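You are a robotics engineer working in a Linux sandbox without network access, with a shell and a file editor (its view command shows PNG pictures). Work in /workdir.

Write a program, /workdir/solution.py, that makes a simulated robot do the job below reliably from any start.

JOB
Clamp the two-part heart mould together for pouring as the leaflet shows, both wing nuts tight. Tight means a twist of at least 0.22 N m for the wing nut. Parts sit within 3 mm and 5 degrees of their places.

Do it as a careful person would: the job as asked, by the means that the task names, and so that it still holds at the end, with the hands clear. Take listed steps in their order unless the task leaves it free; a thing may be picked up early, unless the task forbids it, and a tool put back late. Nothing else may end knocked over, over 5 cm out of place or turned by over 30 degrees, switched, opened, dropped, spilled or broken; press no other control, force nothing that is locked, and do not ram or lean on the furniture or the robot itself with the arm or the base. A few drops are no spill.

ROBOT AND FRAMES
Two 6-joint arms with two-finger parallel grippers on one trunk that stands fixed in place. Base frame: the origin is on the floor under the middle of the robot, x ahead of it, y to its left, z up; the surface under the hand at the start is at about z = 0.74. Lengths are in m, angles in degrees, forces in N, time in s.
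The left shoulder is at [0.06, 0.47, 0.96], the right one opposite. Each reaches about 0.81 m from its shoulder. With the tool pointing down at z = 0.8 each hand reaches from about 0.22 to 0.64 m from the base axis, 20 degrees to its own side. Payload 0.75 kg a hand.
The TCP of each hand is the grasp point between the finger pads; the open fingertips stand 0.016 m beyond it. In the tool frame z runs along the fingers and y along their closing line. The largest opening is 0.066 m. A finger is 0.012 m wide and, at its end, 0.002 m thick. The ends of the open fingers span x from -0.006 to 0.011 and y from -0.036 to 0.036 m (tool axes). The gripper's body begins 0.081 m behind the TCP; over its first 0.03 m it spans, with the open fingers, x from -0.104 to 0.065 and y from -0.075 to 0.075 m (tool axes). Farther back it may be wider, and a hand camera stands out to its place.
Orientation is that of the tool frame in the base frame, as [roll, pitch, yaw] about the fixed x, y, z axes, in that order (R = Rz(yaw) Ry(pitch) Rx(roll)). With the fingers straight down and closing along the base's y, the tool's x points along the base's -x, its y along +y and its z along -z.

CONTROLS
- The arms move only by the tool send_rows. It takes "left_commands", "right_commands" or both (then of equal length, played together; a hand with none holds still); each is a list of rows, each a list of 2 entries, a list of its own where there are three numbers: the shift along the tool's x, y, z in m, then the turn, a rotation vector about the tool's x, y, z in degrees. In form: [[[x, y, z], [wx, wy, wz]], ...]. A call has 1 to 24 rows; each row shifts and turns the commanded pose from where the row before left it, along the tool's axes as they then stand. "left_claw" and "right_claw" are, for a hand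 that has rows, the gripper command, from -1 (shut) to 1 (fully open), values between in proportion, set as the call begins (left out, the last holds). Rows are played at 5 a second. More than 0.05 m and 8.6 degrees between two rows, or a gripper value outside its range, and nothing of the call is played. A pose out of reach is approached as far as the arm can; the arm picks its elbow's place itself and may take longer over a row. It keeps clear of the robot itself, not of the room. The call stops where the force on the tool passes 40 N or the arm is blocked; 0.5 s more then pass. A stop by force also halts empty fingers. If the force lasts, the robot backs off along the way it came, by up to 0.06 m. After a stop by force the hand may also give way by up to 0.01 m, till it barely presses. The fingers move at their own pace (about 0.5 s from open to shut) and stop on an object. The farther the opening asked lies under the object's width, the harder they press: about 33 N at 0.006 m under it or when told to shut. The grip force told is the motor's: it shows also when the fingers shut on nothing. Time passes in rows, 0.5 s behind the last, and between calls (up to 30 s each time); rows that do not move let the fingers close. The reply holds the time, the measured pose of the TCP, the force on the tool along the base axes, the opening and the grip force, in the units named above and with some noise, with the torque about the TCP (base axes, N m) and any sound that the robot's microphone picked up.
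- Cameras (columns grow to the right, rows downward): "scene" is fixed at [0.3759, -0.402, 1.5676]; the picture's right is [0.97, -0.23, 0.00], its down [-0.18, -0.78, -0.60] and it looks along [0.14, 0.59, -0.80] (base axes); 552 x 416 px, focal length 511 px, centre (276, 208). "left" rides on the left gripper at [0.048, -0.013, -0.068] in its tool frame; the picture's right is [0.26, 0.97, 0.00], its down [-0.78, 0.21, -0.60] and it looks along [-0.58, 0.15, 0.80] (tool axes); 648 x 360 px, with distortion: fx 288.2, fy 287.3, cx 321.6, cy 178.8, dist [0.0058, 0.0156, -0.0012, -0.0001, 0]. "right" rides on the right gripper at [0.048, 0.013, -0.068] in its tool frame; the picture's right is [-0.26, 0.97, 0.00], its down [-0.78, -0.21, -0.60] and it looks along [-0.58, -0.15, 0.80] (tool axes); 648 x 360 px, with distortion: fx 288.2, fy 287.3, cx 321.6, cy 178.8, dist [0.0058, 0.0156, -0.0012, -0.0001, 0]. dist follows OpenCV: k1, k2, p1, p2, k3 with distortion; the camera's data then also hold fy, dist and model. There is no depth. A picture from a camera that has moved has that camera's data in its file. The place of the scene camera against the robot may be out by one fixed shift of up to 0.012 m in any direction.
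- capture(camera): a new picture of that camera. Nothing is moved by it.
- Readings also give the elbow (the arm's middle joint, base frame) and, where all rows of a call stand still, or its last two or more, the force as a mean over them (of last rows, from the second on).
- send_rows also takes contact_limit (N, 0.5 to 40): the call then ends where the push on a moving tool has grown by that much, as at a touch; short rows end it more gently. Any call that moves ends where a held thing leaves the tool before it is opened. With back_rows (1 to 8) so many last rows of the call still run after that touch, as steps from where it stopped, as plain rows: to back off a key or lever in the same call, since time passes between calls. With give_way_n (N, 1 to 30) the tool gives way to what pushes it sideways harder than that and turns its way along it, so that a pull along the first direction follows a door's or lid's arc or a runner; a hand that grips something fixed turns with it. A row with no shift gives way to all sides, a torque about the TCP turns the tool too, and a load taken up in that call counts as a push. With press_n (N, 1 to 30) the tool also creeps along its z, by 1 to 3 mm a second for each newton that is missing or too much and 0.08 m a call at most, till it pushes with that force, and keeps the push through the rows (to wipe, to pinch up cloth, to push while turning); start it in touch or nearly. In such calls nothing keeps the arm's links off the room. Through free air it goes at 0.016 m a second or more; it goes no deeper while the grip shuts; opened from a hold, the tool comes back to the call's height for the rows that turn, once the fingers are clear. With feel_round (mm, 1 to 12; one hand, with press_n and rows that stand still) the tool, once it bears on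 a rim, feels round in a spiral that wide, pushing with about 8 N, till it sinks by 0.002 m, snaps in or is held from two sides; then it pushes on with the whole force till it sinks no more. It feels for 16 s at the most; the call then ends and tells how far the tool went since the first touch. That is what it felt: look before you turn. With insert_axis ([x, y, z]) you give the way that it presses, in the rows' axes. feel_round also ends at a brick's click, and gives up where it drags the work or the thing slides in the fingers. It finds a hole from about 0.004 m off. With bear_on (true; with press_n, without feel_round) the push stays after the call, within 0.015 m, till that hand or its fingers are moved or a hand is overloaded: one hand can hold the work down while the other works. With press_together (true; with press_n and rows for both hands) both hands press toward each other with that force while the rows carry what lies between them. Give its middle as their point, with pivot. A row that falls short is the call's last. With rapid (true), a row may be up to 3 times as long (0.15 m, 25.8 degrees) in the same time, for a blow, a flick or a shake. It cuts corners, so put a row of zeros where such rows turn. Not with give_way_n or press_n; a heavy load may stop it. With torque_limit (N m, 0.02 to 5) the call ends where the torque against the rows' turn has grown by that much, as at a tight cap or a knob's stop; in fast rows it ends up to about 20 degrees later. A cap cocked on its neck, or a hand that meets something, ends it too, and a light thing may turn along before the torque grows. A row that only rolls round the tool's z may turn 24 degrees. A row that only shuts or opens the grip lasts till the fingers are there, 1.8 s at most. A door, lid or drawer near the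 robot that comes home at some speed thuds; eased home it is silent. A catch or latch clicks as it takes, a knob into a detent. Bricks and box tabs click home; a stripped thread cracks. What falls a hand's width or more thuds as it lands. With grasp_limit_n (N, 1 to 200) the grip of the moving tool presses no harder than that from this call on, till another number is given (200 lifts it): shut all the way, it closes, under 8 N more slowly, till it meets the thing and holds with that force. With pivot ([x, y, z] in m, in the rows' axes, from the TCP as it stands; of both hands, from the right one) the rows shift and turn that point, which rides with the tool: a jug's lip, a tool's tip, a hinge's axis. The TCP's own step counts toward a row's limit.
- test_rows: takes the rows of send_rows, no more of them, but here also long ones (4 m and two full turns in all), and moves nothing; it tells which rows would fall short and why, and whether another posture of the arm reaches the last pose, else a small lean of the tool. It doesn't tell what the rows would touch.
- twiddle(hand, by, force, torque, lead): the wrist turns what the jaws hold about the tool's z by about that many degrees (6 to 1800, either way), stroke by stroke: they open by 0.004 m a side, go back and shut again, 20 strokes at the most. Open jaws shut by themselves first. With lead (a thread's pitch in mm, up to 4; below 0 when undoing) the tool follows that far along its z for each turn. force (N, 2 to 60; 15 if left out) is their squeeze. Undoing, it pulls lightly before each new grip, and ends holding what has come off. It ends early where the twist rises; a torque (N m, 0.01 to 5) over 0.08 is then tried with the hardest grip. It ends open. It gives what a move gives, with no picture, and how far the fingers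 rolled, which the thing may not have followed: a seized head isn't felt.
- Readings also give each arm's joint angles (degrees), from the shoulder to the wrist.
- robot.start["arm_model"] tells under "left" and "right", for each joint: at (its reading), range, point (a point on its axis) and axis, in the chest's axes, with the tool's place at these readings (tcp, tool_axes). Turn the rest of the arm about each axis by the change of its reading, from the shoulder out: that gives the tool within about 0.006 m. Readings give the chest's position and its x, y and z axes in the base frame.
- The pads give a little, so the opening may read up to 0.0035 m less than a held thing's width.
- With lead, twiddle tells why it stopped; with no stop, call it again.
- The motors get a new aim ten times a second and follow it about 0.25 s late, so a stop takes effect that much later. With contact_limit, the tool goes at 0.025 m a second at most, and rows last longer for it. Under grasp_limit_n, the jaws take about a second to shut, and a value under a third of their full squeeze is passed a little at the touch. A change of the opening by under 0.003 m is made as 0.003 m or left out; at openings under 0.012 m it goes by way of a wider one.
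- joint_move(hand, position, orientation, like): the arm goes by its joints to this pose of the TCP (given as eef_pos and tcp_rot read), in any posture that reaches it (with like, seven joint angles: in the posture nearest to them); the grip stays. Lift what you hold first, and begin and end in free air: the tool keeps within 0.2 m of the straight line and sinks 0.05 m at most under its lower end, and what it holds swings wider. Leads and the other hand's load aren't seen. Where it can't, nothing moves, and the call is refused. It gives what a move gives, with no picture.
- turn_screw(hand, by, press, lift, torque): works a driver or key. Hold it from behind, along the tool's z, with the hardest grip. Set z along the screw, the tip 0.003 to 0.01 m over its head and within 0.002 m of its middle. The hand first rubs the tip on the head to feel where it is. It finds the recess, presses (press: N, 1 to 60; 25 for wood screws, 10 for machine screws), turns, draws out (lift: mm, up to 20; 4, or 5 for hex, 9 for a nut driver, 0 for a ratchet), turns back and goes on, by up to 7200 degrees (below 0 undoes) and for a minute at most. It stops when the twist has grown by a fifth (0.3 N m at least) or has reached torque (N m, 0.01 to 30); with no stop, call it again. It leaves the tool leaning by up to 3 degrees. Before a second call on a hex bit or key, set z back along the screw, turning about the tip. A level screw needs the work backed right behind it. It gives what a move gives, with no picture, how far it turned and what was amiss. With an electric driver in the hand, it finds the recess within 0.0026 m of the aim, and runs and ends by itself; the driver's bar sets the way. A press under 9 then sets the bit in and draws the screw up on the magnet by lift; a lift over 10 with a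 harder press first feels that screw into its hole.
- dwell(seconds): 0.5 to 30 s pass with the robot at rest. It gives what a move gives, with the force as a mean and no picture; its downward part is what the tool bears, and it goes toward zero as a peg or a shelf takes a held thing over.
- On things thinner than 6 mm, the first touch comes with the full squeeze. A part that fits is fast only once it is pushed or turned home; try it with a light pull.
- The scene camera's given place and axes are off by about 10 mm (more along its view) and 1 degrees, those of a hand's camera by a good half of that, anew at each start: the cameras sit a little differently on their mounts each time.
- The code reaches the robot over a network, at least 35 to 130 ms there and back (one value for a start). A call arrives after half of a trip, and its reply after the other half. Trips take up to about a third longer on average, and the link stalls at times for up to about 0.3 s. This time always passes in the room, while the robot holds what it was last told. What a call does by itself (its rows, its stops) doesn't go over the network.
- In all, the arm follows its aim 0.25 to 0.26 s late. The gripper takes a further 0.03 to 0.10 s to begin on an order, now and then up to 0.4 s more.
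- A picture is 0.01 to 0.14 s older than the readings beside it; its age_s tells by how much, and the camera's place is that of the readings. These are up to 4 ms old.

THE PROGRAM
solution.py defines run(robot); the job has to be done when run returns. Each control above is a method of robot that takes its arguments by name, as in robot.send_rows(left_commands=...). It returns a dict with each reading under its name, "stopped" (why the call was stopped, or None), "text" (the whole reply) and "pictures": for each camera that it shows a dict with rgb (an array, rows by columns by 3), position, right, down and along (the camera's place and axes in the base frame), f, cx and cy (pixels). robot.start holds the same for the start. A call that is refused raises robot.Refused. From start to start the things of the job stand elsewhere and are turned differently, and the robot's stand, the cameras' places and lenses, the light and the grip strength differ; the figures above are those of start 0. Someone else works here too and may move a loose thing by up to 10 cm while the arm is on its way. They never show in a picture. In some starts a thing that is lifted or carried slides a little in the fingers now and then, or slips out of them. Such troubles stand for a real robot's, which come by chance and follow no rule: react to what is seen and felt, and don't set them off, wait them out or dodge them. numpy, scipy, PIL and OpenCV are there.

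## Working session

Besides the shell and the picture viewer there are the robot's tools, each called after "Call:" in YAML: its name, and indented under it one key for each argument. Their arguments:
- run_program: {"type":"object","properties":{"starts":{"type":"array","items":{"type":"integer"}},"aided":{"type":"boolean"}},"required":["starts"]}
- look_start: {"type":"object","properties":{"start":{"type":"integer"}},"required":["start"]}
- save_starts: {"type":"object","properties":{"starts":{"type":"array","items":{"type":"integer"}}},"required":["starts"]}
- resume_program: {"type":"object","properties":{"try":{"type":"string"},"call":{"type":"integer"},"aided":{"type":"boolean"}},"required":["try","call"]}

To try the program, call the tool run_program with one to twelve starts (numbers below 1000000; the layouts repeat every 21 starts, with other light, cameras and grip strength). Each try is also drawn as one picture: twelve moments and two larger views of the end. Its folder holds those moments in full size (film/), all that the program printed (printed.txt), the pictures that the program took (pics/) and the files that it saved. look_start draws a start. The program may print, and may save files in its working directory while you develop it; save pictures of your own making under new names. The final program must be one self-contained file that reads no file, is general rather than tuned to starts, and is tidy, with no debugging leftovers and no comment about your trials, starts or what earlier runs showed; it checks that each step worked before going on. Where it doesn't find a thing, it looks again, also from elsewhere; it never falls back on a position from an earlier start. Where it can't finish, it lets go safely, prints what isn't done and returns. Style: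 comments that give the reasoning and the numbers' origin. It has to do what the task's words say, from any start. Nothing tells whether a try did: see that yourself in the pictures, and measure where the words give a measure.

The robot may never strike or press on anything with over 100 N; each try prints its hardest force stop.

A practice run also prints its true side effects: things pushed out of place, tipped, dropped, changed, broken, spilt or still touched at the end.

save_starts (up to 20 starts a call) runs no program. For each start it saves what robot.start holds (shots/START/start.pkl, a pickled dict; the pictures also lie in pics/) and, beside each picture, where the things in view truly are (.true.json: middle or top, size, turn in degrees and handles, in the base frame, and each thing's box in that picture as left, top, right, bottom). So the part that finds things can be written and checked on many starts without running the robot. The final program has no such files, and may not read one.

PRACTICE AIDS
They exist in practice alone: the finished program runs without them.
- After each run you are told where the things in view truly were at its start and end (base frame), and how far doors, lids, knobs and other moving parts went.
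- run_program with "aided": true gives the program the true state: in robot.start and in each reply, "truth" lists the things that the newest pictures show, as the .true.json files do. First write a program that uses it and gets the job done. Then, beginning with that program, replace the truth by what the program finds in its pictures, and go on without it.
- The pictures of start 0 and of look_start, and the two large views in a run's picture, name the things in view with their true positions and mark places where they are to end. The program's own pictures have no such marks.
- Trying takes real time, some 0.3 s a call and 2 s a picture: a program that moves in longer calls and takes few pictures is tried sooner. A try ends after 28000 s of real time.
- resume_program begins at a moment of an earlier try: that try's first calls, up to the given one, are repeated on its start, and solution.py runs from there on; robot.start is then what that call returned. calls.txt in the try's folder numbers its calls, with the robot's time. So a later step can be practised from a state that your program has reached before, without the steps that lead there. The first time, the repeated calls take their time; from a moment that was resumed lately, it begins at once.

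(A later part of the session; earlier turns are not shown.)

```bash
cd /workdir/dev; cat src/d_world.py
```

```text
# ---------------------------------------------------------------- what is known of the world

class Seat:
    """A part's place: on which other part, where on it (mm), from what height it is guided, and with how much play."""

    def __init__(self, layer, host, x, z, entry, play, length=0):
        self.layer, self.host, self.pose = layer, host, shift(x * MM, 0, z * MM)
        self.entry, self.play, self.length = entry * MM, play, length * MM


SEATS = {
    "pink": Seat(0, "base", 0, 12, 5, 0.5, 59),
    "pin 1": Seat(0, "pink", -PIN_HOLE, 3, 11, 0.2), "pin 2": Seat(0, "pink", PIN_HOLE, 3, 11, 0.2),
    "blue": Seat(1, "pink", 0, 20, 17, 0.4, PIN_HOLE),
    "bar": Seat(2, "base", 0, 50, 19, 0.5, STUD),
    # A loose nut sinks nearly 4 mm onto its stud, until the threads meet.
    "nut 1": Seat(3, "base", -STUD, 65.35, 4, 0.2), "nut 2": Seat(3, "base", STUD, 65.35, 4, 0.2),
    "funnel": Seat(4, "blue", 0, 9.9, 16, 0.4)}
BAR_TOP, PITCH = 58 * MM, 1.25 * MM


def spread(mm, degrees):
    """Variances of a shift and a turn, from their deviations (one or three numbers each)."""
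    return np.r_[np.broadcast_to(mm, 3) * MM, rad(np.broadcast_to(degrees, 3))] ** 2


def kind_of(name):
    return name.split()[0]


def shape_of(name):
    return SHAPES[kind_of(name)]


def resting(kind, tilt, height=0.0):
    """A part tilted about its x, with its middle over the origin and its lowest point at a height."""
    shape, T = SHAPES[kind], turn(0, rad(tilt))
    return shift(0, -(T[1, :3] @ shape.middle), height - apply(T, shape.corners)[:, 2].min()) @ T


# The ways in which a part can lie: as it is used, on its side, or upside down.
RESTS = {kind: [resting(kind, tilt) for tilt in tilts] for kind, tilts in dict(
    base=[0], pink=[0], blue=[0], bar=[0], block=[0], pin=[0, 90], nut=[90, 0, 117, 180], funnel=[0, 65, 180]).items()}
AREA = dict(base=17500e-6, pink=6600e-6, blue=6600e-6, bar=8200e-6, block=7500e-6, pin=80e-6, nut=350e-6, funnel=1800e-6)  # from above
LOOK_ALIKE = dict(tan=["brown"], brown=["tan", "orange"], orange=["brown"], brass=["orange"])
ROUND, SOFT, SLABS = ("pin", "funnel"), ("pink", "blue"), ("base", "pink", "blue", "bar", "block")
PINS, NUTS = ("pin 1", "pin 2"), ("nut 1", "nut 2")
THINGS = ("base", "pink", "blue", "bar", "block", "funnel") + PINS + NUTS + ("rest",)
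WORK_AREA = np.array([[0.16, -0.52], [0.80, 0.60]])
CELL, MAP_CORNER, MAP_SIZE = 0.002, np.array([0.0, -0.7]), (480, 700)  # maps of the table: rows along x, columns along y
PADS = np.array([3.2, 0, 11]) * MM  # where a held part sits in the tool's frame

# The readings are off by a constant of each joint, a misplaced shoulder and a misplaced camera.
# What those don't explain (SLACK) changes as the arm moves. All are deviations measured over many postures.
JOINT_ERROR = rad([0.5, 0.3, 0.35, 1.8, 1.5, 2.5]) ** 2
SHOULDER_ERROR, MOUNT_ERROR, SLACK = spread([4, 3, 2], 0.3), spread(6, 0.45), spread(0.35, 0.13)
ON_TABLE, SHOVED = spread([40, 40, 0.2], [0.15, 0.15, 15]), spread([6, 6, 0.3], [0.3, 0.3, 7])
LEANING = spread([0, 0, 5], [6, 6, 0])
SLIPPED, ASKEW, SPUN = spread([3, 0.2, 3], [0.5, 7, 0.5]), spread(3, 5), spread(0, [0, 0, 25])
SWUNG, PROUD = spread([1.5, 0.2, 2], [0.5, 18, 0.5]), spread([1.5, 1.5, 6], 1)  # a pin in the fingers, and at its hole
# How well the pads fix a thing, in the tool's axes. Round edges fix it less well than flat sides.
GRIPPED = {None: spread([1, 0.15, 0.4], [0.4, 1, 0.25]), "pin": spread([0.4, 0.1, 0.4], [0.5, 2.5, 0.5]),
           "nut": spread([0.8, 0.6, 0.8], [4, 5, 4]), "funnel": spread([1, 0.2, 0.6], [1, 2.5, 1])}


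class World:
    """One Kalman filter over the errors of both arms and the poses of all things.

    Each node has a pose in its parent's frame (the table, a hand or another thing) and six errors.
    A sighting of a known thing thus also corrects the arm that carries the camera.
    """

    def __init__(self, shoulders, mounts):
        names = [f"{hand}{part}" for hand in HANDS for part in (" shoulder", " joints", "", " camera")] + list(THINGS)
        self.slot = {name: slice(6 * k, 6 * k + 6) for k, name in enumerate(names)}
        self.P = np.zeros((6 * len(names),) * 2)
        self.parent, self.pose = {}, {}
        self.q, self.offsets = {h: np.zeros(6) for h in HANDS}, {h: np.zeros(6) for h in HANDS}
        self.opening, self.table_colour = dict.fromkeys(HANDS, 0.066), dict.fromkeys(HANDS)
        self.calibrated = []
        self.watched = None  # the thing being worked on, which is likelier than the others to have moved
        self.doubted = []  # (kind, place) where a closer look has not shown a thing; twice rules the place out
        self.shunned = []  # (hand, joint angles) of postures that have led to trouble
        self.misses, self.last = dict.fromkeys(THINGS, 0), {}  # pictures that lacked a thing; where a lost one was
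        self.views, self.bare, self.clutter = [], np.zeros(MAP_SIZE, bool), np.zeros(MAP_SIZE, np.float32)
        for hand in HANDS:
            self.put(hand + " shoulder", None, shoulders[hand], SHOULDER_ERROR)
            self.put(hand + " joints", hand + " shoulder", np.eye(4), JOINT_ERROR)
            self.put(hand, hand + " joints", np.eye(4), SLACK)
            self.put(hand + " camera", hand, mounts[hand], MOUNT_ERROR)

    def put(self, name, parent, pose, variances):
        self.parent[name], self.pose[name] = parent, pose
        self.P[self.slot[name]] = self.P[:, self.slot[name]] = 0
        self.loosen(name, variances)

    def disturbance(self, name, variances):
        """Covariance of a shift and a turn.

        A held thing turns about the pads. As a nut turns, it rolls on the table, or sinks on its stud.
        """
        A, variances = np.eye(6), variances * np.ones(6)
        if name in THINGS and self.parent[name] in HANDS:
            A[:3, 3:] = np.cross(np.eye(3), self.pose[name][:3, 3] - PADS).T
        A[2, 5] += self.on_stud(name) * PITCH / (2 * np.pi)
        roll = np.r_[0, 0, 0, self.pose[name][:2, 2], 0] * (name in NUTS and self.parent[name] is None)
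        return A * variances @ A.T + 4 * variances[5] * np.outer(roll, roll)

    def loosen(self, name, variances):
        self.P[self.slot[name], self.slot[name]] += self.disturbance(name, variances)

    def forget(self, name):
        """What sits on a forgotten thing comes back with it."""
        self.last[name], self.misses[name] = self.where(name), 0
        del self.parent[name], self.pose[name]

    def knows(self, name):
        return name is None or name in self.pose and self.knows(self.parent[name])

    def things(self):
        return [name for name in THINGS if self.knows(name)]

    def held(self, hand):
        return next((name for name in THINGS if self.parent.get(name) == hand), None)

    def on_stud(self, name):
        return name in NUTS and self.parent.get(name) == "base"

    def shape(self, name):
        """The silicone halves give by 2 mm in a grip."""
        return shape_of(name).squeezed(53.9 * MM) if name in SOFT and self.parent[name] in HANDS else shape_of(name)

    def locate(self, name):
        """Pose in the base frame, and how the errors move it (as a twist about the frame's origin)."""
        if name is None:
            return np.eye(4), np.zeros((6, len(self.P)))
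        T, J = self.locate(self.parent[name])
        if name.endswith("joints"):
            hand = name.split()[0]
            q = self.q[hand] + self.offsets[hand]
            tool, shoulder = T @ forward(q), T[:3, 3]
            arm = T @ turn(2, q[0])
            elbow, wrist = arm @ turn(1, q[1] + KNEE) @ shift(z=UPPER), tool @ shift(z=-HAND) @ turn(2, -q[5])
            axes = np.array([arm[:3, 2], arm[:3, 1], arm[:3, 1], (arm @ turn(1, q[1] + q[2]))[:3, 2], wrist[:3, 1], wrist[:3, 2]])
            J[:, self.slot[name]] = np.c_[np.cross([shoulder, shoulder, elbow[:3, 3]] + [wrist[:3, 3]] * 3, axes), axes].T
            return tool, J
        R, T = T[:3, :3], T @ self.pose[name]
        J[:, self.slot[name]] = np.block([[R, np.cross(T[:3, 3], R.T).T], [np.zeros((3, 3)), R]])
        return T, J

    def where(self, name):
        return self.locate(name)[0]

    def relative(self, viewer, name):
        """A node's pose in another's frame, and how the errors nudge it."""
        (A, JA), (B, JB) = self.locate(viewer), self.locate(name)
        J = JB - JA
        return inv(A) @ B, np.vstack([A[:3, :3].T @ (J[:3] + np.cross(J[3:].T, B[:3, 3]).T), A[:3, :3].T @ J[3:]])

    def attach(self, name, parent):
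        """Let a thing move with another parent from now on, where it is."""
        pose, J = self.relative(parent, name)
        F = np.eye(len(self.P))
        F[self.slot[name]] = J
        self.P, self.parent[name], self.pose[name] = F @ self.P @ F.T, parent, pose

    def clamp(self, name, hand):
        """The shut pads have centred a thing between them and turned it flush with them. A nut's wing tips stick as they are."""
        self.attach(name, hand)
        R = self.pose[name][:3, :3]
        across = {"nut": np.eye(3)[1], **dict.fromkeys(ROUND, [0, 1, 0] - R[1, 2] * R[:, 2])}.get(kind_of(name), R[:, 1])
        axis = np.cross(across / np.linalg.norm(across), [0, np.sign(across[1]), 0])
        flush = twist(np.r_[PADS, axis / np.sinc(np.arcsin(np.linalg.norm(axis)) / np.pi)]) @ shift(*-PADS) @ self.pose[name]
        flush[1, 3] = 0
        index = np.arange(len(self.P))[self.slot[name]][[1, 3, 5]]
        self.pose[name], self.P[index], self.P[:, index] = flush, 0, 0
        self.loosen(name, GRIPPED.get(kind_of(name), GRIPPED[None]))

    def moved(self, hand, q):
        keep, slot = np.exp(-np.linalg.norm(q - self.q[hand]) / 0.4), self.slot[hand]
        self.q[hand], self.pose[hand] = q, twist(untwist(self.pose[hand]) * keep)
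        self.P[slot] *= keep
        self.P[:, slot] *= keep
        self.loosen(hand, SLACK * (1 - keep**2))

    def joints_for(self, hand, tool):
        """The joint readings at which the tool truly has these poses, and the wrist's reach there."""
        q, reach = inverse(inv(self.pose[hand + " shoulder"]) @ tool @ inv(self.pose[hand]))
        return q - self.offsets[hand], reach

    def tool_at(self, hand, q):
        return self.pose[hand + " shoulder"] @ forward(q + self.offsets[hand]) @ self.pose[hand]

    def fuse(self, camera, name, sighting, floor):
        """Iterated Kalman update. `floor` is the error of a sighting that no number of edges averages out."""
        soften = np.linalg.inv(np.eye(6) + sighting.information @ floor)
        information, pull = soften @ sighting.information, soften @ sighting.pull
        poses, offsets, x = dict(self.pose), dict(self.offsets), np.zeros(len(self.P))
        for _ in range(3):
            pose, J = self.relative(camera, name)
            gain = self.P @ J.T @ np.linalg.inv(np.eye(6) + information @ J @ self.P @ J.T)
            x = gain @ (pull + information @ (difference(sighting.pose, pose) + J @ x))
            self.pose = {n: nudged(T, x[self.slot[n]]) for n, T in poses.items()}
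            self.offsets = {h: offsets[h] + x[self.slot[h + " joints"]] for h in HANDS}
        self.P -= gain @ information @ J @ self.P
        self.P = (self.P + self.P.T) / 2

    # ------------------------------------------------------------ looking

    def see(self, hand, data, survey=False):
        """Update everything that a picture shows and search it for what is missing. Gives the names of what it shows."""
        picture, camera = Picture(data, self.table_colour[hand]), hand + " camera"
        self.table_colour[hand] = picture.table_colour
        self.picture, picture.sightings = picture, {}  #D
        if not self.held(hand):
            self.calibrate(picture, hand)
        picture.hide_fingers(inv(self.pose[camera]), self.opening[hand])
        shown = [name for name in self.things() if shape_of(name).colour and self.knows(name) and self.follow(picture, camera, name)]
        shown += [name for name in THINGS[:-1] if name not in self.pose and self.discover(picture, camera, name)]
        if survey:
            self.views.append((hand, self.q[hand], picture))
            picture.keep_only("table")
        return shown

    def chart(self):
        """Map the unknown things: wherever the survey's pictures show neither bare table nor a known thing."""
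        in_view = np.zeros(MAP_SIZE, bool)
        for hand, q, picture in self.views:
            eye, bare = inv(self.tool_at(hand, q) @ self.pose[hand + " camera"]), (picture.colours["table"] > 0.5).astype(np.uint8)
            known = np.zeros_like(bare)
            for name in self.things():
                for V, _ in shape_of(name).pieces:
                    picture.paint(known, apply(eye @ self.where(name), V), 1)
            cells = np.moveaxis(np.indices(MAP_SIZE), 0, -1) * CELL + MAP_CORNER
            points = apply(eye, np.dstack([cells, np.full(MAP_SIZE, TABLE)]))
            pixels = picture.project(points)
            seen = (picture.sample(picture.clear, pixels) > 0.99) & (points[..., 2] > 0)
            self.bare |= seen & (picture.sample(bare | cv2.dilate(known, np.ones((7, 7))), pixels) > 0)
            in_view |= seen
        # Specks of paint are no obstacle. The rest is taken as 40 mm high at its edge, and as steep as the leaflet.
        taken = cv2.morphologyEx((~self.bare).astype(np.uint8), cv2.MORPH_OPEN, np.ones((5, 5)))
        inside = cv2.distanceTransform(taken, cv2.DIST_L2, 5) * CELL
        in_view[:round(0.22 / CELL)] = False
        self.clutter = (taken * np.minimum(0.04 + 1.8 * inside * in_view, 0.28)).astype(np.float32)
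        self.clutter[:round(0.18 / CELL)] = 0.1  # the robot's own platform

    def sight(self, picture, camera, name, shape, extra=0.0):
        """The best fit of a node within what is known of its pose, widened by `extra` variances of its own."""
        expected, J = self.relative(camera, name)
        own, pixel = J[:, self.slot[name]], np.linalg.norm(expected[:3, 3]) / picture.f[0]
        floor = np.diag(spread(0.2 * pixel / MM, 0.12))
        doubt = J @ self.P @ J.T + own @ self.disturbance(name, extra) @ own.T + floor
        others = self.neighbours(camera, name) if name in THINGS else ()
        root = np.linalg.cholesky(doubt)
        blur = (np.linalg.norm(root[:3]) + shape.radius * np.linalg.norm(root[3:])) / pixel / 3
        start, rng = expected, np.random.default_rng(0)
        while blur > 0.8:  # narrow the search down, from blurred colour maps to sharp ones
            tries = nudged(start, np.vstack([np.zeros(6), rng.normal(size=(500, 6)) @ root.T]))
            start = tries[outline_scores(picture, shape, tries, np.clip(round(blur), 1, 6), others).argmax()]
            root, blur = root / 3, blur / 3
        sighting = Sighting(picture, shape, expected, doubt, others, start)
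        sighting.floor = floor
        return sighting

    def neighbours(self, camera, name):
        """The things that may hide a part of this one."""
        eye, out = inv(self.where(camera)), []
        middle = apply(eye @ self.where(name), shape_of(name).middle[None])[0]
        for other in self.things():
            if other != name and shape_of(other).colour:
                T = eye @ self.where(other)
                centre = apply(T, shape_of(other).middle[None])[0]
                nearest = middle * np.clip(centre @ middle / (middle @ middle), 0, 1)
                if np.linalg.norm(centre - nearest) < shape_of(name).radius + shape_of(other).radius:
                    # A pin shows down to the floor of its heart.
                    out.append((self.shape(other), T @ shift(z=-6 * MM * (name in PINS and other == "pink"))))
        return out

    def calibrate(self, picture, hand):
        """The fingers in the picture tell where the camera sits on the hand."""
        case = hand, round(self.opening[hand], 2)
        if self.calibrated.count(case) >= 3:  # more pictures at one opening would tell nothing new
            return
        sighting = self.sight(picture, hand + " camera", hand, finger_edges(self.opening[hand]))
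        if sighting.support > 0.7 and sighting.surprise < 40:
            self.calibrated.append(case)
            self.fuse(hand + " camera", hand, sighting, sighting.floor)

    def follow(self, picture, camera, name):
        shape, parent, watched = self.shape(name), self.parent[name], name == self.watched
        middle = apply(self.relative(camera, name)[0], shape.middle[None])[0]
        margin = (shape.radius + 0.02) / max(middle[2], 0.01) * picture.f
        if middle[2] < 0.03 or (np.abs(picture.project(middle) - picture.centre) > picture.centre + margin).any():
            return False
        sighting = other = self.sight(picture, camera, name, shape)
        if sighting.support < (0.9 if watched else 0.6) or sighting.surprise > 30:
            # Beside the place where it is expected, try one that a push or a slip may have left it in.
            in_hand, at_seat = (SWUNG, PROUD) if name in PINS else (SLIPPED, SPUN if self.on_stud(name) else ASKEW)
            upset = in_hand if parent in HANDS else at_seat if parent else SHOVED
            other = self.sight(picture, camera, name, shape, upset)
            better = other.hits > (1.12 if watched and upset is not PROUD else 1.4) * sighting.hits + 6 or sighting.surprise > 30
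            if better and other.trusted() and (watched or other.support > 0.75 and other.in_view > 0.5):
                sighting = other
                self.loosen(name, upset)
                note("  upset", name)  #D
        picture.sightings[name] = sighting  #D
        absent = sighting.count > 30 and sighting.in_view > 0.35 and max(sighting.support, other.support) < 0.3
        if sighting.trusted():
            if watched or sighting.support > 0.6:
                self.fuse(camera, name, sighting, sighting.floor)
            self.misses[name] = 0
        elif (parent is None or name in PINS and parent not in HANDS) and absent:
            self.misses[name] += 1
            if self.misses[name] == 2:
                self.forget(name)
        return sighting.trusted()

    def perches(self, name):
        """The free places on other things where this one fits: (that thing, pose on it, variances)."""
        places, snug = [], spread([0.5, 0.5, 0.3], 1)
        if name in PINS:  # the holes at either end of the block
            places += [("block", shift(x * MM, 0, 8 * MM), snug) for x in (-45, -5, 5, 45)]
        if name in NUTS and name in self.last:  # anywhere along its stud
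            places += [("base", SEATS[name].pose @ shift(z=z * MM) @ turn(2, rad(yaw)), spread([0.4, 0.4, 1.5], [4 * (z > 0)] * 2 + [9]))
                       for z, yaw in grid([3, 0, -3, -6], np.arange(0, 180, 20))]
        elif name in SEATS and name in self.last:
            places += [(SEATS[name].host, SEATS[name].pose, snug)]
        taken = [self.where(other)[:3, 3] for other in self.things() if kind_of(other) == kind_of(name)]
        places = [(place, (self.where(place[0]) @ place[1])[:3, 3]) for place in places if self.knows(place[0])]
        # An empty hole can pass for a pin seen end on, so a lost thing is only sought on perches near where it was.
        return [place for place, point in places if all(np.linalg.norm(point - other) > 0.02 for other in taken)
                and (name not in self.last or np.linalg.norm(point[:2] - self.last[name][:2, 3]) < 0.12)]

    def patches(self, picture, camera, colour):
        """Size in pixels and line of sight of each patch of a colour that no known thing explains."""
        eye, mask = self.where(camera), (picture.colours[colour] * picture.clear > 0.55).astype(np.uint8)
        for other in self.things():
            if shape_of(other).colour in (colour, *LOOK_ALIKE.get(colour, ())):
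                for V, _ in shape_of(other).pieces:
                    picture.paint(mask, apply(inv(eye) @ self.where(other), V), 0)
        _, _, stats, centres = cv2.connectedComponentsWithStats(cv2.morphologyEx(mask, cv2.MORPH_CLOSE, np.ones((3, 3))))
        rays = np.c_[(centres - picture.centre) / picture.f, np.ones(len(centres))] @ eye[:3, :3].T
        return [(area, ray) for area, ray in zip(stats[1:, cv2.CC_STAT_AREA], rays[1:]) if ray[2] < -0.3 and area > 20]

    def floors(self, name, eye, ray):
        """Heights over the table of what a thing on this line of sight may lie on. Only one that has been moved leaves its own."""
        heights = [12 * MM * (name == "bar")]
        if name in self.last:
            heights += [0.0] * (name == "bar")
            for other in filter(self.knows, SLABS):
                T, V = self.where(other), shape_of(other).pieces[0][0]
                top = apply(T, V)[:, 2].max()
                point = apply(inv(T), (eye + (top - eye[2]) / ray[2] * ray)[None])[0]
                if (np.abs(point[:2]) < V[:, :2].max(0) + 0.01).all():
                    heights += [top - TABLE] + [top - TABLE - 6 * MM] * (other == "pink")  # in a heart
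        return heights

    def lying(self, picture, camera, name):
        """The likeliest ways in which a thing may lie at the unexplained patches of its colour."""
        kind, shape, eye, guesses = kind_of(name), shape_of(name), self.where(camera), []
        for area, ray in self.patches(picture, camera, shape.colour):
            for floor, rest in itertools.product(self.floors(name, eye[:3, 3], ray), RESTS[kind]):
                upright = rest[2, 2] ** 2 > 0.99
                height = apply(rest, shape.middle[None])[0, 2] * (1 + (upright and kind == "pin"))  # only a pin's top has its colour
                depth = (TABLE + floor + height - eye[2, 3]) / ray[2]
                place, pixel = (eye[:3, 3] + depth * ray)[:2], depth / picture.f[0]
                if (not 0.3 < area * pixel**2 / AREA[kind] < 3.5 or (place < WORK_AREA[0]).any() or (place > WORK_AREA[1]).any()
                        or sum(k == kind and np.linalg.norm(place - p) < 0.02 for k, p in self.doubted) > 1):
                    continue
                blur = np.clip(round(AREA[kind] ** 0.5 / pixel / 13), 1, 6)
                places = place + grid(*[[0, -1, 1, -2, 2, -3, 3]] * 2) * 1.3 * blur * pixel
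                for yaw in [0] if upright and kind in ROUND else np.arange(0, 180 if upright else 360, 7.5 if upright else 15):
                    poses = on_table(*places.T, rad(yaw)) @ raised(rest, floor)
                    scores = outline_scores(picture, shape, inv(eye) @ poses, blur, against=None if floor else "table")
                    guesses.append((scores.max() * (1 if rest is RESTS[kind][0] else 0.85), floor, poses[scores.argmax()]))
        # What has fallen onto something may lean on it.
        return [(None, pose, ON_TABLE / [64, 64, 1, 1, 1, 9] + LEANING * (name in self.last and (floor > 0 or name == "bar")))
                for score, floor, pose in sorted(guesses, key=lambda guess: -guess[0])[:4] if score > 0.2]

    def discover(self, picture, camera, name):
        best, shape = None, shape_of(name)
        for parent, pose, variances in self.perches(name) + self.lying(picture, camera, name):
            if name in SLABS and name in self.last and (self.where(parent) @ pose)[:3, 0] @ self.last[name][:3, 0] < 0:
                pose = pose @ HALF_TURN  # so that what sits on it stays at the same end
            self.put(name, parent, pose, variances)
            sighting = self.sight(picture, camera, name, shape)
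            del self.parent[name], self.pose[name]
            usual = parent or abs(pose[2, 2] - RESTS[kind_of(name)][0][2, 2]) < 0.1
            score = sighting.support * sighting.in_view**0.5 + 0.05 * bool(parent) - 0.12 * (not usual)
            if sighting.trusted() and sighting.in_view > (0.35 if parent else 0.7) and score > (best[0] if best else 0.55):
                best = score, sighting, parent, pose, variances
        if best is None or best[2] and best[1].support < (0.6 if name in NUTS else 0.72):
            return False
        _, sighting, parent, pose, variances = best
        self.put(name, parent, pose, variances if parent else np.maximum(variances, ON_TABLE))
        self.fuse(camera, name, sighting, sighting.floor)
        picture.sightings[name] = sighting  #D
        if name == "bar" and name not in self.last:
            self.put("rest", name, shift(z=-12 * MM), spread(0.1, 0.1))
            self.attach("rest", None)
        return True
```

```bash
cd /workdir/dev; cat src/e_plan.py
```

```text
# ---------------------------------------------------------------- room for the hand

WIDEST = 0.066


def finger_points(opening):
    """Points all over both fingers, in the tool's frame."""
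    points = []
    for z in (16.5, 11, 5, -2, -10, -19, -29, -40, -52, -65):
        back, front = np.interp(z, [-60, -39.5, 16.5], [-28, -22, -1.8]), np.interp(z, [-50, -24.5, 16.5], [22, 16.3, 8.2])
        outer = np.interp(z, [-70, -24.5, 16.5], [42, 19.7, 2])
        points.append(grid(np.linspace(back, front, 3), np.linspace(0, outer, 2 if z > -15 else 3), [z]))
    return np.vstack([finger(np.vstack(points), side, opening) for side in (-1, 1)]) * MM


# The gripper's rail, the box on one side of it, the camera on the other, and the wrist.
BODY = np.vstack([grid([-28, 0, 28], np.linspace(-75, 75, 8), [-78]),
                  grid([-104, -84, -64, -44], [-24, 0, 24], [-81]), grid([-104], [-24, 0, 24], [-105, -130]),
                  grid([40, 64], [-28, -10, 10, 28], [-56]), grid([66], [-28, 0, 28], [-80, -105]),
                  grid([-45, 0, 45], [-45, 0, 45], [-140, -200])]) * MM


class Relief:
    """Height map of all that stands on the table, but for one thing and what the hands hold."""

    def __init__(self, world, without=None):
        heights = world.clutter.copy()
        for name in world.things():
            if name != without and world.parent[name] not in HANDS:
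                for V, _ in shape_of(name).pieces:
                    points, mask = apply(world.where(name), V), np.zeros(MAP_SIZE, np.float32)
                    cells = np.round((points[:, :2] - MAP_CORNER) / CELL).astype(np.int32)[:, ::-1]
                    cv2.fillConvexPoly(mask, cv2.convexHull(cells), points[:, 2].max() - TABLE)
                    heights = np.maximum(heights, mask)
        # Widened, so that nothing slips between the points that stand for the hand.
        self.near, self.wide = (TABLE + cv2.dilate(heights, cv2.getStructuringElement(cv2.MORPH_ELLIPSE, (k, k))) for k in (5, 15))

    @staticmethod
    def above(heights, poses, points):
        """How far the lowest of the points stays over the map, for each pose."""
        points = apply(poses, points)
        i, j = (np.clip(((points[..., k] - MAP_CORNER[k]) / CELL + 0.5).astype(int), 0, MAP_SIZE[k] - 1) for k in (0, 1))
        return (points[..., 2] - heights[i, j]).min(-1)

    def gap(self, tools, opening):
        """Room under a hand at work: the fingers may come close, the body keeps 8 mm more."""
        return np.minimum(self.above(self.near, tools, finger_points(opening)), self.above(self.wide, tools, BODY) - 0.008)

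    def gap_in_passing(self, tools, opening, load):
        return self.above(self.wide, tools, np.vstack([finger_points(opening), BODY, load]))


def bulk(kind):
    """Points on the box round a part, no more than 15 mm apart."""
    low, high = SHAPES[kind].corners.min(0), SHAPES[kind].corners.max(0)
    return grid(*[np.linspace(a, b, int((b - a) / 0.015) + 2) for a, b in zip(low, high)])


def strain(world, hand, tools):
    """Cost of the arm's posture; infinite where it is out of reach or near a joint's end.

    Close to full stretch the tool's height wanders by millimetres, and with the wrist nearly
    straight its first and last joints swing wildly.
    """
    q, reach = world.joints_for(hand, tools)
    _, shoulder, elbow, roll, bend, spin = np.moveaxis(deg(q), -1, 0)
    possible = ((reach < 0.597) & (shoulder < 66) & (elbow < 155) & (np.abs(roll) < 105)
                & (bend > 14) & (bend < 121) & (np.abs(spin) < 167))
    excess = [(reach - 0.54) / 0.025, np.abs(roll) / 70, (35 - bend) / 15, (bend - 105) / 15, (np.abs(spin) - 150) / 15]
    shunned = sum(8 * np.exp(-(np.abs(q - other).max(-1) / rad(15)) ** 2) for h, other in world.shunned if h == hand)
    return np.where(possible, sum(np.maximum(x, 0) ** 2 for x in excess) + shunned, np.inf)


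def lean(tools):
    return deg(np.arccos(np.clip(-tools[..., 2, 2], -1, 1)))


def effort(world, relief, hand, tools, opening):
    """Cost of working at these tool poses, with the ways in and out: straight up, and back along the fingers."""
    cost = strain(world, hand, tools) + (lean(tools) / 28) ** 2
    for away in (lambda T: raised(T, 0.04), lambda T: T @ shift(z=-0.05)):
        ok = np.isfinite(cost)
        cost[ok] += 0.2 * strain(world, hand, away(tools[ok]))
    for back in (0, 0.015, 0.03):
        for part in np.array_split(np.flatnonzero(np.isfinite(cost)), len(cost) // 5000 + 1):
            cost[part] += np.where(relief.gap(tools[part] @ shift(z=-back), opening) < -0.2 * MM, np.inf, 0)
    return cost


# ---------------------------------------------------------------- grasps

def grasp(point, angle, depth, flip):
    """Tool pose in a part's frame, closing along its y, with `point` `depth` mm behind the fingertips.

    The tool leans `angle` degrees from the part's z, and `flip` chooses the camera's side.
    """
    return shift(*np.array(point) * MM) @ turn(1, np.pi + rad(angle)) @ turn(2, np.pi * flip) @ shift(-PADS[0], 0, (depth - 16.5) * MM)


def flat_grasps(lowest, offsets=(0,)):
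    """Across a slab's width, the lower corner of the fingertips `lowest` mm over its underside."""
    return [(grasp((x, 0, lowest + 5 * abs(np.sin(rad(a)))), a, 0, 0), abs(x) / 25)
            for x in offsets for a in range(-50, 51, 5)]


def askew(point, swivel, cant, angle):
    """A grasp that is turned by `swivel` about the vertical and tipped by `cant` toward one finger.

    The lower corner of the higher fingertip is level with `point`.
    """
    drop = 5 * abs(np.sin(rad(angle))) - 30 * abs(np.sin(rad(cant)))
    return shift(*np.array(point) * MM) @ shift(z=drop * MM) @ turn(2, rad(swivel)) @ turn(0, rad(cant)) @ grasp((0, 0, 0), angle, 0, 0)


def rough_flat_grasps(offsets, heights, swivels):
    return [(askew((x, 0, z), swivel, cant, angle), (swivel / 14) ** 2 + (cant / 8) ** 2 + (x / offsets[-1]) ** 2 + (z - heights[0]) / 8)
            for x, z, swivel, cant, angle in grid(np.r_[offsets, -np.array(offsets[1:])], heights, np.r_[swivels, -np.array(swivels[1:])],
                                                  [0, -6, 6, -12, 12], [0, -15, 15, -30, 30, -36, 36, -40, 40, -44, 44, -48, 48])]


class Grip:
    """How a kind of part is taken: the opening before, the width read when it is held, and the grasps with their costs.

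    Rough grasps are off centre or askew. They reach farther, but only serve to fetch a part nearer.
    """

    def __init__(self, opening, width, symmetries, grasps, rough=()):
        self.opening, self.width, self.symmetries = opening, width, np.array(symmetries)
        self.grasps, self.costs = (np.array(column) for column in zip(*grasps))
        self.rough, self.rough_costs = (np.array(column) for column in zip(*(rough or grasps)))


EITHER_WAY, SPINS = [np.eye(4), HALF_TURN], turn(2, rad(np.arange(0, 360, 10)))
GRIPS = {
    # The fingertips stay over the fence, over the pink half and over the blue half, which is wider than the bar.
    "pink": Grip(WIDEST, (0.051, 0.057), EITHER_WAY, flat_grasps(7), rough_flat_grasps([0, 15, 30], [4, 9, 14], [0, 7, 14, 20])),
    "blue": Grip(WIDEST, (0.051, 0.057), EITHER_WAY, flat_grasps(6), rough_flat_grasps([0, 15, 30], [4, 8.5, 13], [0, 7, 14, 20])),
    "bar": Grip(0.058, (0.040, 0.045), EITHER_WAY, flat_grasps(1.8, (0, -20, 20, -40, 40)),
                rough_flat_grasps([0, 30, 55, 76], [-1, 1.8, 3.5], [0, 10, 20, 28])),
    # A standing pin is taken near its top. A lying one leaves room only for the very tips.
    "pin": Grip(0.024, (0.003, 0.0065), [*SPINS, *(SPINS @ shift(z=34 * MM) @ turn(0, np.pi))],
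                [(grasp((0, 0, 28.5), a, 5.5, f), 0) for a in range(0, 56, 5) for f in (0, 1)]
                + [(grasp((-2.4, 0, 25), a, -5 * np.cos(rad(a)) / np.sin(rad(a)), f), 2) for a in (50, 55, 60, 90) for f in (0, 1)]),
    # A nut is taken by its wing tips, from any side: that lets it be stood up.
    "nut": Grip(0.054, (0.0345, 0.040), EITHER_WAY,
                [(turn(2, np.pi / 2) @ grasp((0, 0, 15), a, d, f), c) for a in range(0, 181, 5) for f in (0, 1) for d, c in [(5.5, 0), (4, 1)]],
                [(turn(0, -np.pi / 2) @ askew((0, -z, -6.9), 90 + side * swivel, 0, angle), cost) for side in (-1, 1) for angle in range(-45, 46, 5)
                 for swivel, z, cost in [(12, 14, 0.5), (24, 13, 2), (66, 9, 3), (78, 8, 1.5), (90, 8, 1)]]),
    "funnel": Grip(WIDEST, (0.044, 0.050), SPINS, [(grasp((0, 0, 45), a, 8, f), 0) for a in range(0, 66, 5) for f in (0, 1)])}

# How a part may be set down on the way: (tilt when let go, tilt it comes to rest in, cost of the detour).
# A nut let go up to some 45 degrees off upright falls onto its foot, which spares the hand that much lean.
DETOURS = dict(pink=[(0, 0, 3)], blue=[(0, 0, 3)], bar=[(0, 0, 4)], pin=[(0, 0, 7), (90, 90, 6)],
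               nut=[(0, 0, 3), (18, 0, 3.3), (33, 0, 4.5), (90, 90, 4), (117, 117, 6)], funnel=[(0, 0, 6), (65, 65, 8)])


# Where fingertips can drag a slab (mm from its middle): in a heart, in a hole, or on the bar where its rest bears it.
HOOKS = dict(pink=[-PIN_HOLE, PIN_HOLE], blue=[-PIN_HOLE, 0, PIN_HOLE], bar=[-45, 45])


def dragged(pose, lever, pull, gyration):
    """Where a sliding slab ends up when a point at `lever` from its middle is pulled along."""
    for _ in range(8):
        aside = np.array([-lever[1], lever[0]])
        step = np.linalg.solve(np.eye(2) + np.outer(aside, aside) / gyration**2, pull / 8)
        spin = aside @ step / gyration**2
        pose, lever = nudged(pose, np.r_[step, 0, 0, 0, spin]), turn(2, spin)[:2, :2] @ lever
    return pose


class Route:
    """The cheapest way to get a thing to a goal pose, with either hand and as many new grips as it takes."""

    def __init__(self, world, name, goal):
        self.world, self.name, self.kind, self.grip = world, name, kind_of(name), GRIPS[kind_of(name)]
        self.lead_to(goal)
        self.origin, self.tries = world.where(name), 0
        self.rough, self.opening, grasps = False, self.grip.opening, self.grip.grasps
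        taking = self.costs(self.pose())[0] + np.tile(self.grip.costs, 2)
        total = direct = taking + self.at_goal()
        if total.min() > 4.5:  # below that no detour can be cheaper
            total = taking + self.with_detours()
        if total.min() > 14:
            fetching = self.costs(self.pose(), grasps=self.grip.rough, opening=WIDEST)[0] + np.tile(self.grip.rough_costs, 2)
            fetching += 5 + min([onward.min() for *_, onward in self.stops], default=np.inf)
            if fetching.min() < total.min():
                total, grasps, self.rough, self.opening = fetching, self.grip.rough, True, WIDEST
        self.cost, self.hand, self.grasp = total.min(), HANDS[total.argmin() // len(grasps)], grasps[total.argmin() % len(grasps)]
        self.direct, self.pull = self.cost >= direct.min(), None
        if self.cost > 30 and self.kind in HOOKS:
            self.plan_drag()

    def plan_drag(self):
        """Shut fingertips reach farther than a grasp. Pressed on a slab, they draw it in to where it can be taken."""
        world, T, drags = self.world, self.pose(), []
        top, whole = shape_of(self.name).corners[:, 2].max() / MM, Relief(world)
        for hand, x in itertools.product(HANDS, HOOKS[self.kind]):
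            grasps = np.array([shift(x * MM) @ turn(2, rad(yaw)) @ grasp((0, 0, top + 5 * np.sin(rad(a))), a, 0, flip)
                               for yaw, a, flip in grid(np.arange(0, 360, 10), np.arange(0, 51, 5), [0, 1])])
            pressing = effort(world, whole, hand, raised(T @ grasps, MM), 0)
            lever, homeward = T[:2, 0] * x * MM, np.arctan2(*(world.pose[hand + " shoulder"] - T)[1::-1, 3])
            for angle, length in grid(homeward + rad([0, -30, 30]), [0.028, 0.04]) if np.isfinite(pressing.min()) else ():
                pull = length * np.array([np.cos(angle), np.sin(angle), 0])
                costs = pressing + 0.3 * effort(world, self.relief, hand, shift(*pull) @ T @ grasps, 0)
                end = dragged(T, lever, pull[:2], 0.55 * shape_of(self.name).radius)
                if np.isfinite(costs.min()) and self.relief.above(self.relief.wide, end, bulk(self.kind)) > -MM:
                    taking = self.costs(end, grasps=self.grip.rough, opening=WIDEST)[0] + np.tile(self.grip.rough_costs, 2)
                    # Where one pull doesn't bring it within reach, another will follow.
                    drags.append((costs.min() + min(taking.min(), 25) + 40 * length, hand, grasps[costs.argmin()], pull, end))
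        if drags:
            self.cost, self.hand, self.grasp, self.pull, self.end = min(drags, key=lambda drag: drag[0])
            self.direct, self.opening = False, 0

    def pose(self):
        """The pose that grasps refer to. A lying nut that has rolled onto one wing is taken as if it lay level."""
        T = self.world.where(self.name)
        if self.kind == "nut" and abs(T[2, 2]) < 0.8:
            return T @ turn(2, -np.arctan(T[2, 0] / T[2, 1]))
        return T

    def lead_to(self, goal):
        self.goals = goal @ (SPINS[:18] if self.kind == "nut" else np.eye(4)[None])  # a nut fits at any turn
        self.relief, self.stops = Relief(self.world, self.name), []

    def at_goal(self):
        return self.costs(np.eye(4), self.goals).min(0) + np.tile(self.awkward(self.grip.grasps), 2)

    def awkward(self, grasps):
        """Lean counts twice where the part has to fit. And a pin that leans toward the camera hides its own tip."""
        return (lean(grasps) / 25) ** 2 + 14 * (self.kind == "pin") * (grasps[..., 2, 0] > 0.16)

    def costs(self, pose, spots=np.eye(4)[None], grasps=None, hands=HANDS, opening=None):
        """Cost of each hand and grasp (columns) at the thing in a pose, carried over to each spot (rows)."""
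        grasps, opening = self.grip.grasps if grasps is None else grasps, opening or self.grip.opening
        tools = pose @ self.grip.symmetries[:, None] @ grasps
        turns, which = np.nonzero(lean(tools) < 58)
        lowest = apply(spots[0] @ tools[turns, which], np.vstack([finger_points(opening), BODY]))[..., 2].min(-1)
        turns, which = turns[lowest > TABLE - 0.2 * MM], which[lowest > TABLE - 0.2 * MM]
        tools = (spots[:, None] @ tools[turns, which]).reshape(-1, 4, 4)
        out = np.full((len(hands), len(grasps), len(spots)), np.inf)
        for h, hand in enumerate(hands):
            np.minimum.at(out[h], which, effort(self.world, self.relief, hand, tools, opening).reshape(len(spots), -1).T)
        return out.reshape(-1, len(spots)).T

    def with_detours(self):
        """Cost to the goal from each hand and grasp, by value iteration over the free spots of the table."""
        tables = []
        for dropped, rested, cost in DETOURS[self.kind]:
            yaws = [0] if rested == 0 and self.kind in ROUND else np.arange(0, 360 if dropped else 180, 20)
            step = 0.03 if self.kind == "bar" else 0.045  # there are few places for the long bar
            x, y, yaw = grid(np.arange(0.24, 0.58, step), np.arange(-0.405, 0.41, step), rad(yaws)).T
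            spots, put, get = on_table(x, y, yaw), resting(self.kind, dropped), resting(self.kind, rested)
            points = apply(get, bulk(self.kind))
            spots = spots[self.relief.above(self.relief.wide, spots, points * [1.05, 1.15, 0]) > -MM]
            if len(spots):
                taking = self.costs(get, spots)
                tables.append((spots, put, get, taking if dropped == rested else self.costs(put, spots), taking, cost))
        ahead = direct = self.at_goal()
        for _ in range(4):
            self.stops = [(spots, put, get, cost + (taking + np.tile(self.grip.costs, 2) + ahead).min(1))
                          for spots, put, get, _, taking, cost in tables]
            ahead = np.min([direct] + [(table[3] + stop[3][:, None]).min(0) for table, stop in zip(tables, self.stops)], 0)
        return ahead

    def best_turn(self, poses, grasp):
        """Of all poses that look like these, the one that suits the hand best with this grasp, and its cost."""
        poses = (poses[..., None, :, :] @ self.grip.symmetries).reshape(-1, 4, 4)
        costs = effort(self.world, self.relief, self.hand, poses @ grasp, self.opening)
        return poses[costs.argmin()], costs.min()

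    def destination(self, aside):
        """Where to take the thing as it now sits in the hand: (pose, pose it will come to rest in, or None at the goal)."""
        held, here = inv(self.world.pose[self.name]), self.world.where(self.name)[:2, 3]
        pose, cost = self.best_turn(self.goals, held)
        cost += np.inf if self.rough or aside else self.awkward(held)
        if not self.stops and cost > 12:
            self.with_detours()
        options = [(cost, pose, None)]
        for spots, put, get, onward in self.stops:
            # Where the fingertips stand out under the part, it is let go that much over the table.
            over = MM - min(0, apply(put @ self.grip.symmetries @ held, finger_points(self.opening))[..., 2].min(1).max())
            if over < 0.014:
                costs = self.costs(raised(put, over), spots, held[None], [self.hand], self.opening)[:, 0] + onward + (over / 0.004) ** 2
                k = (costs + np.linalg.norm(spots[:, :2, 3] - here, axis=1)).argmin()
                pose = self.best_turn(raised(spots[k] @ put, over), held)[0]
                options.append((costs[k], raised(pose, -MM), spots[k] @ get @ inv(raised(spots[k] @ put, over)) @ pose))
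        cost, pose, rest = min(options, key=lambda option: option[0])
        return (pose, rest) if np.isfinite(cost) else (self.origin, self.origin)
```

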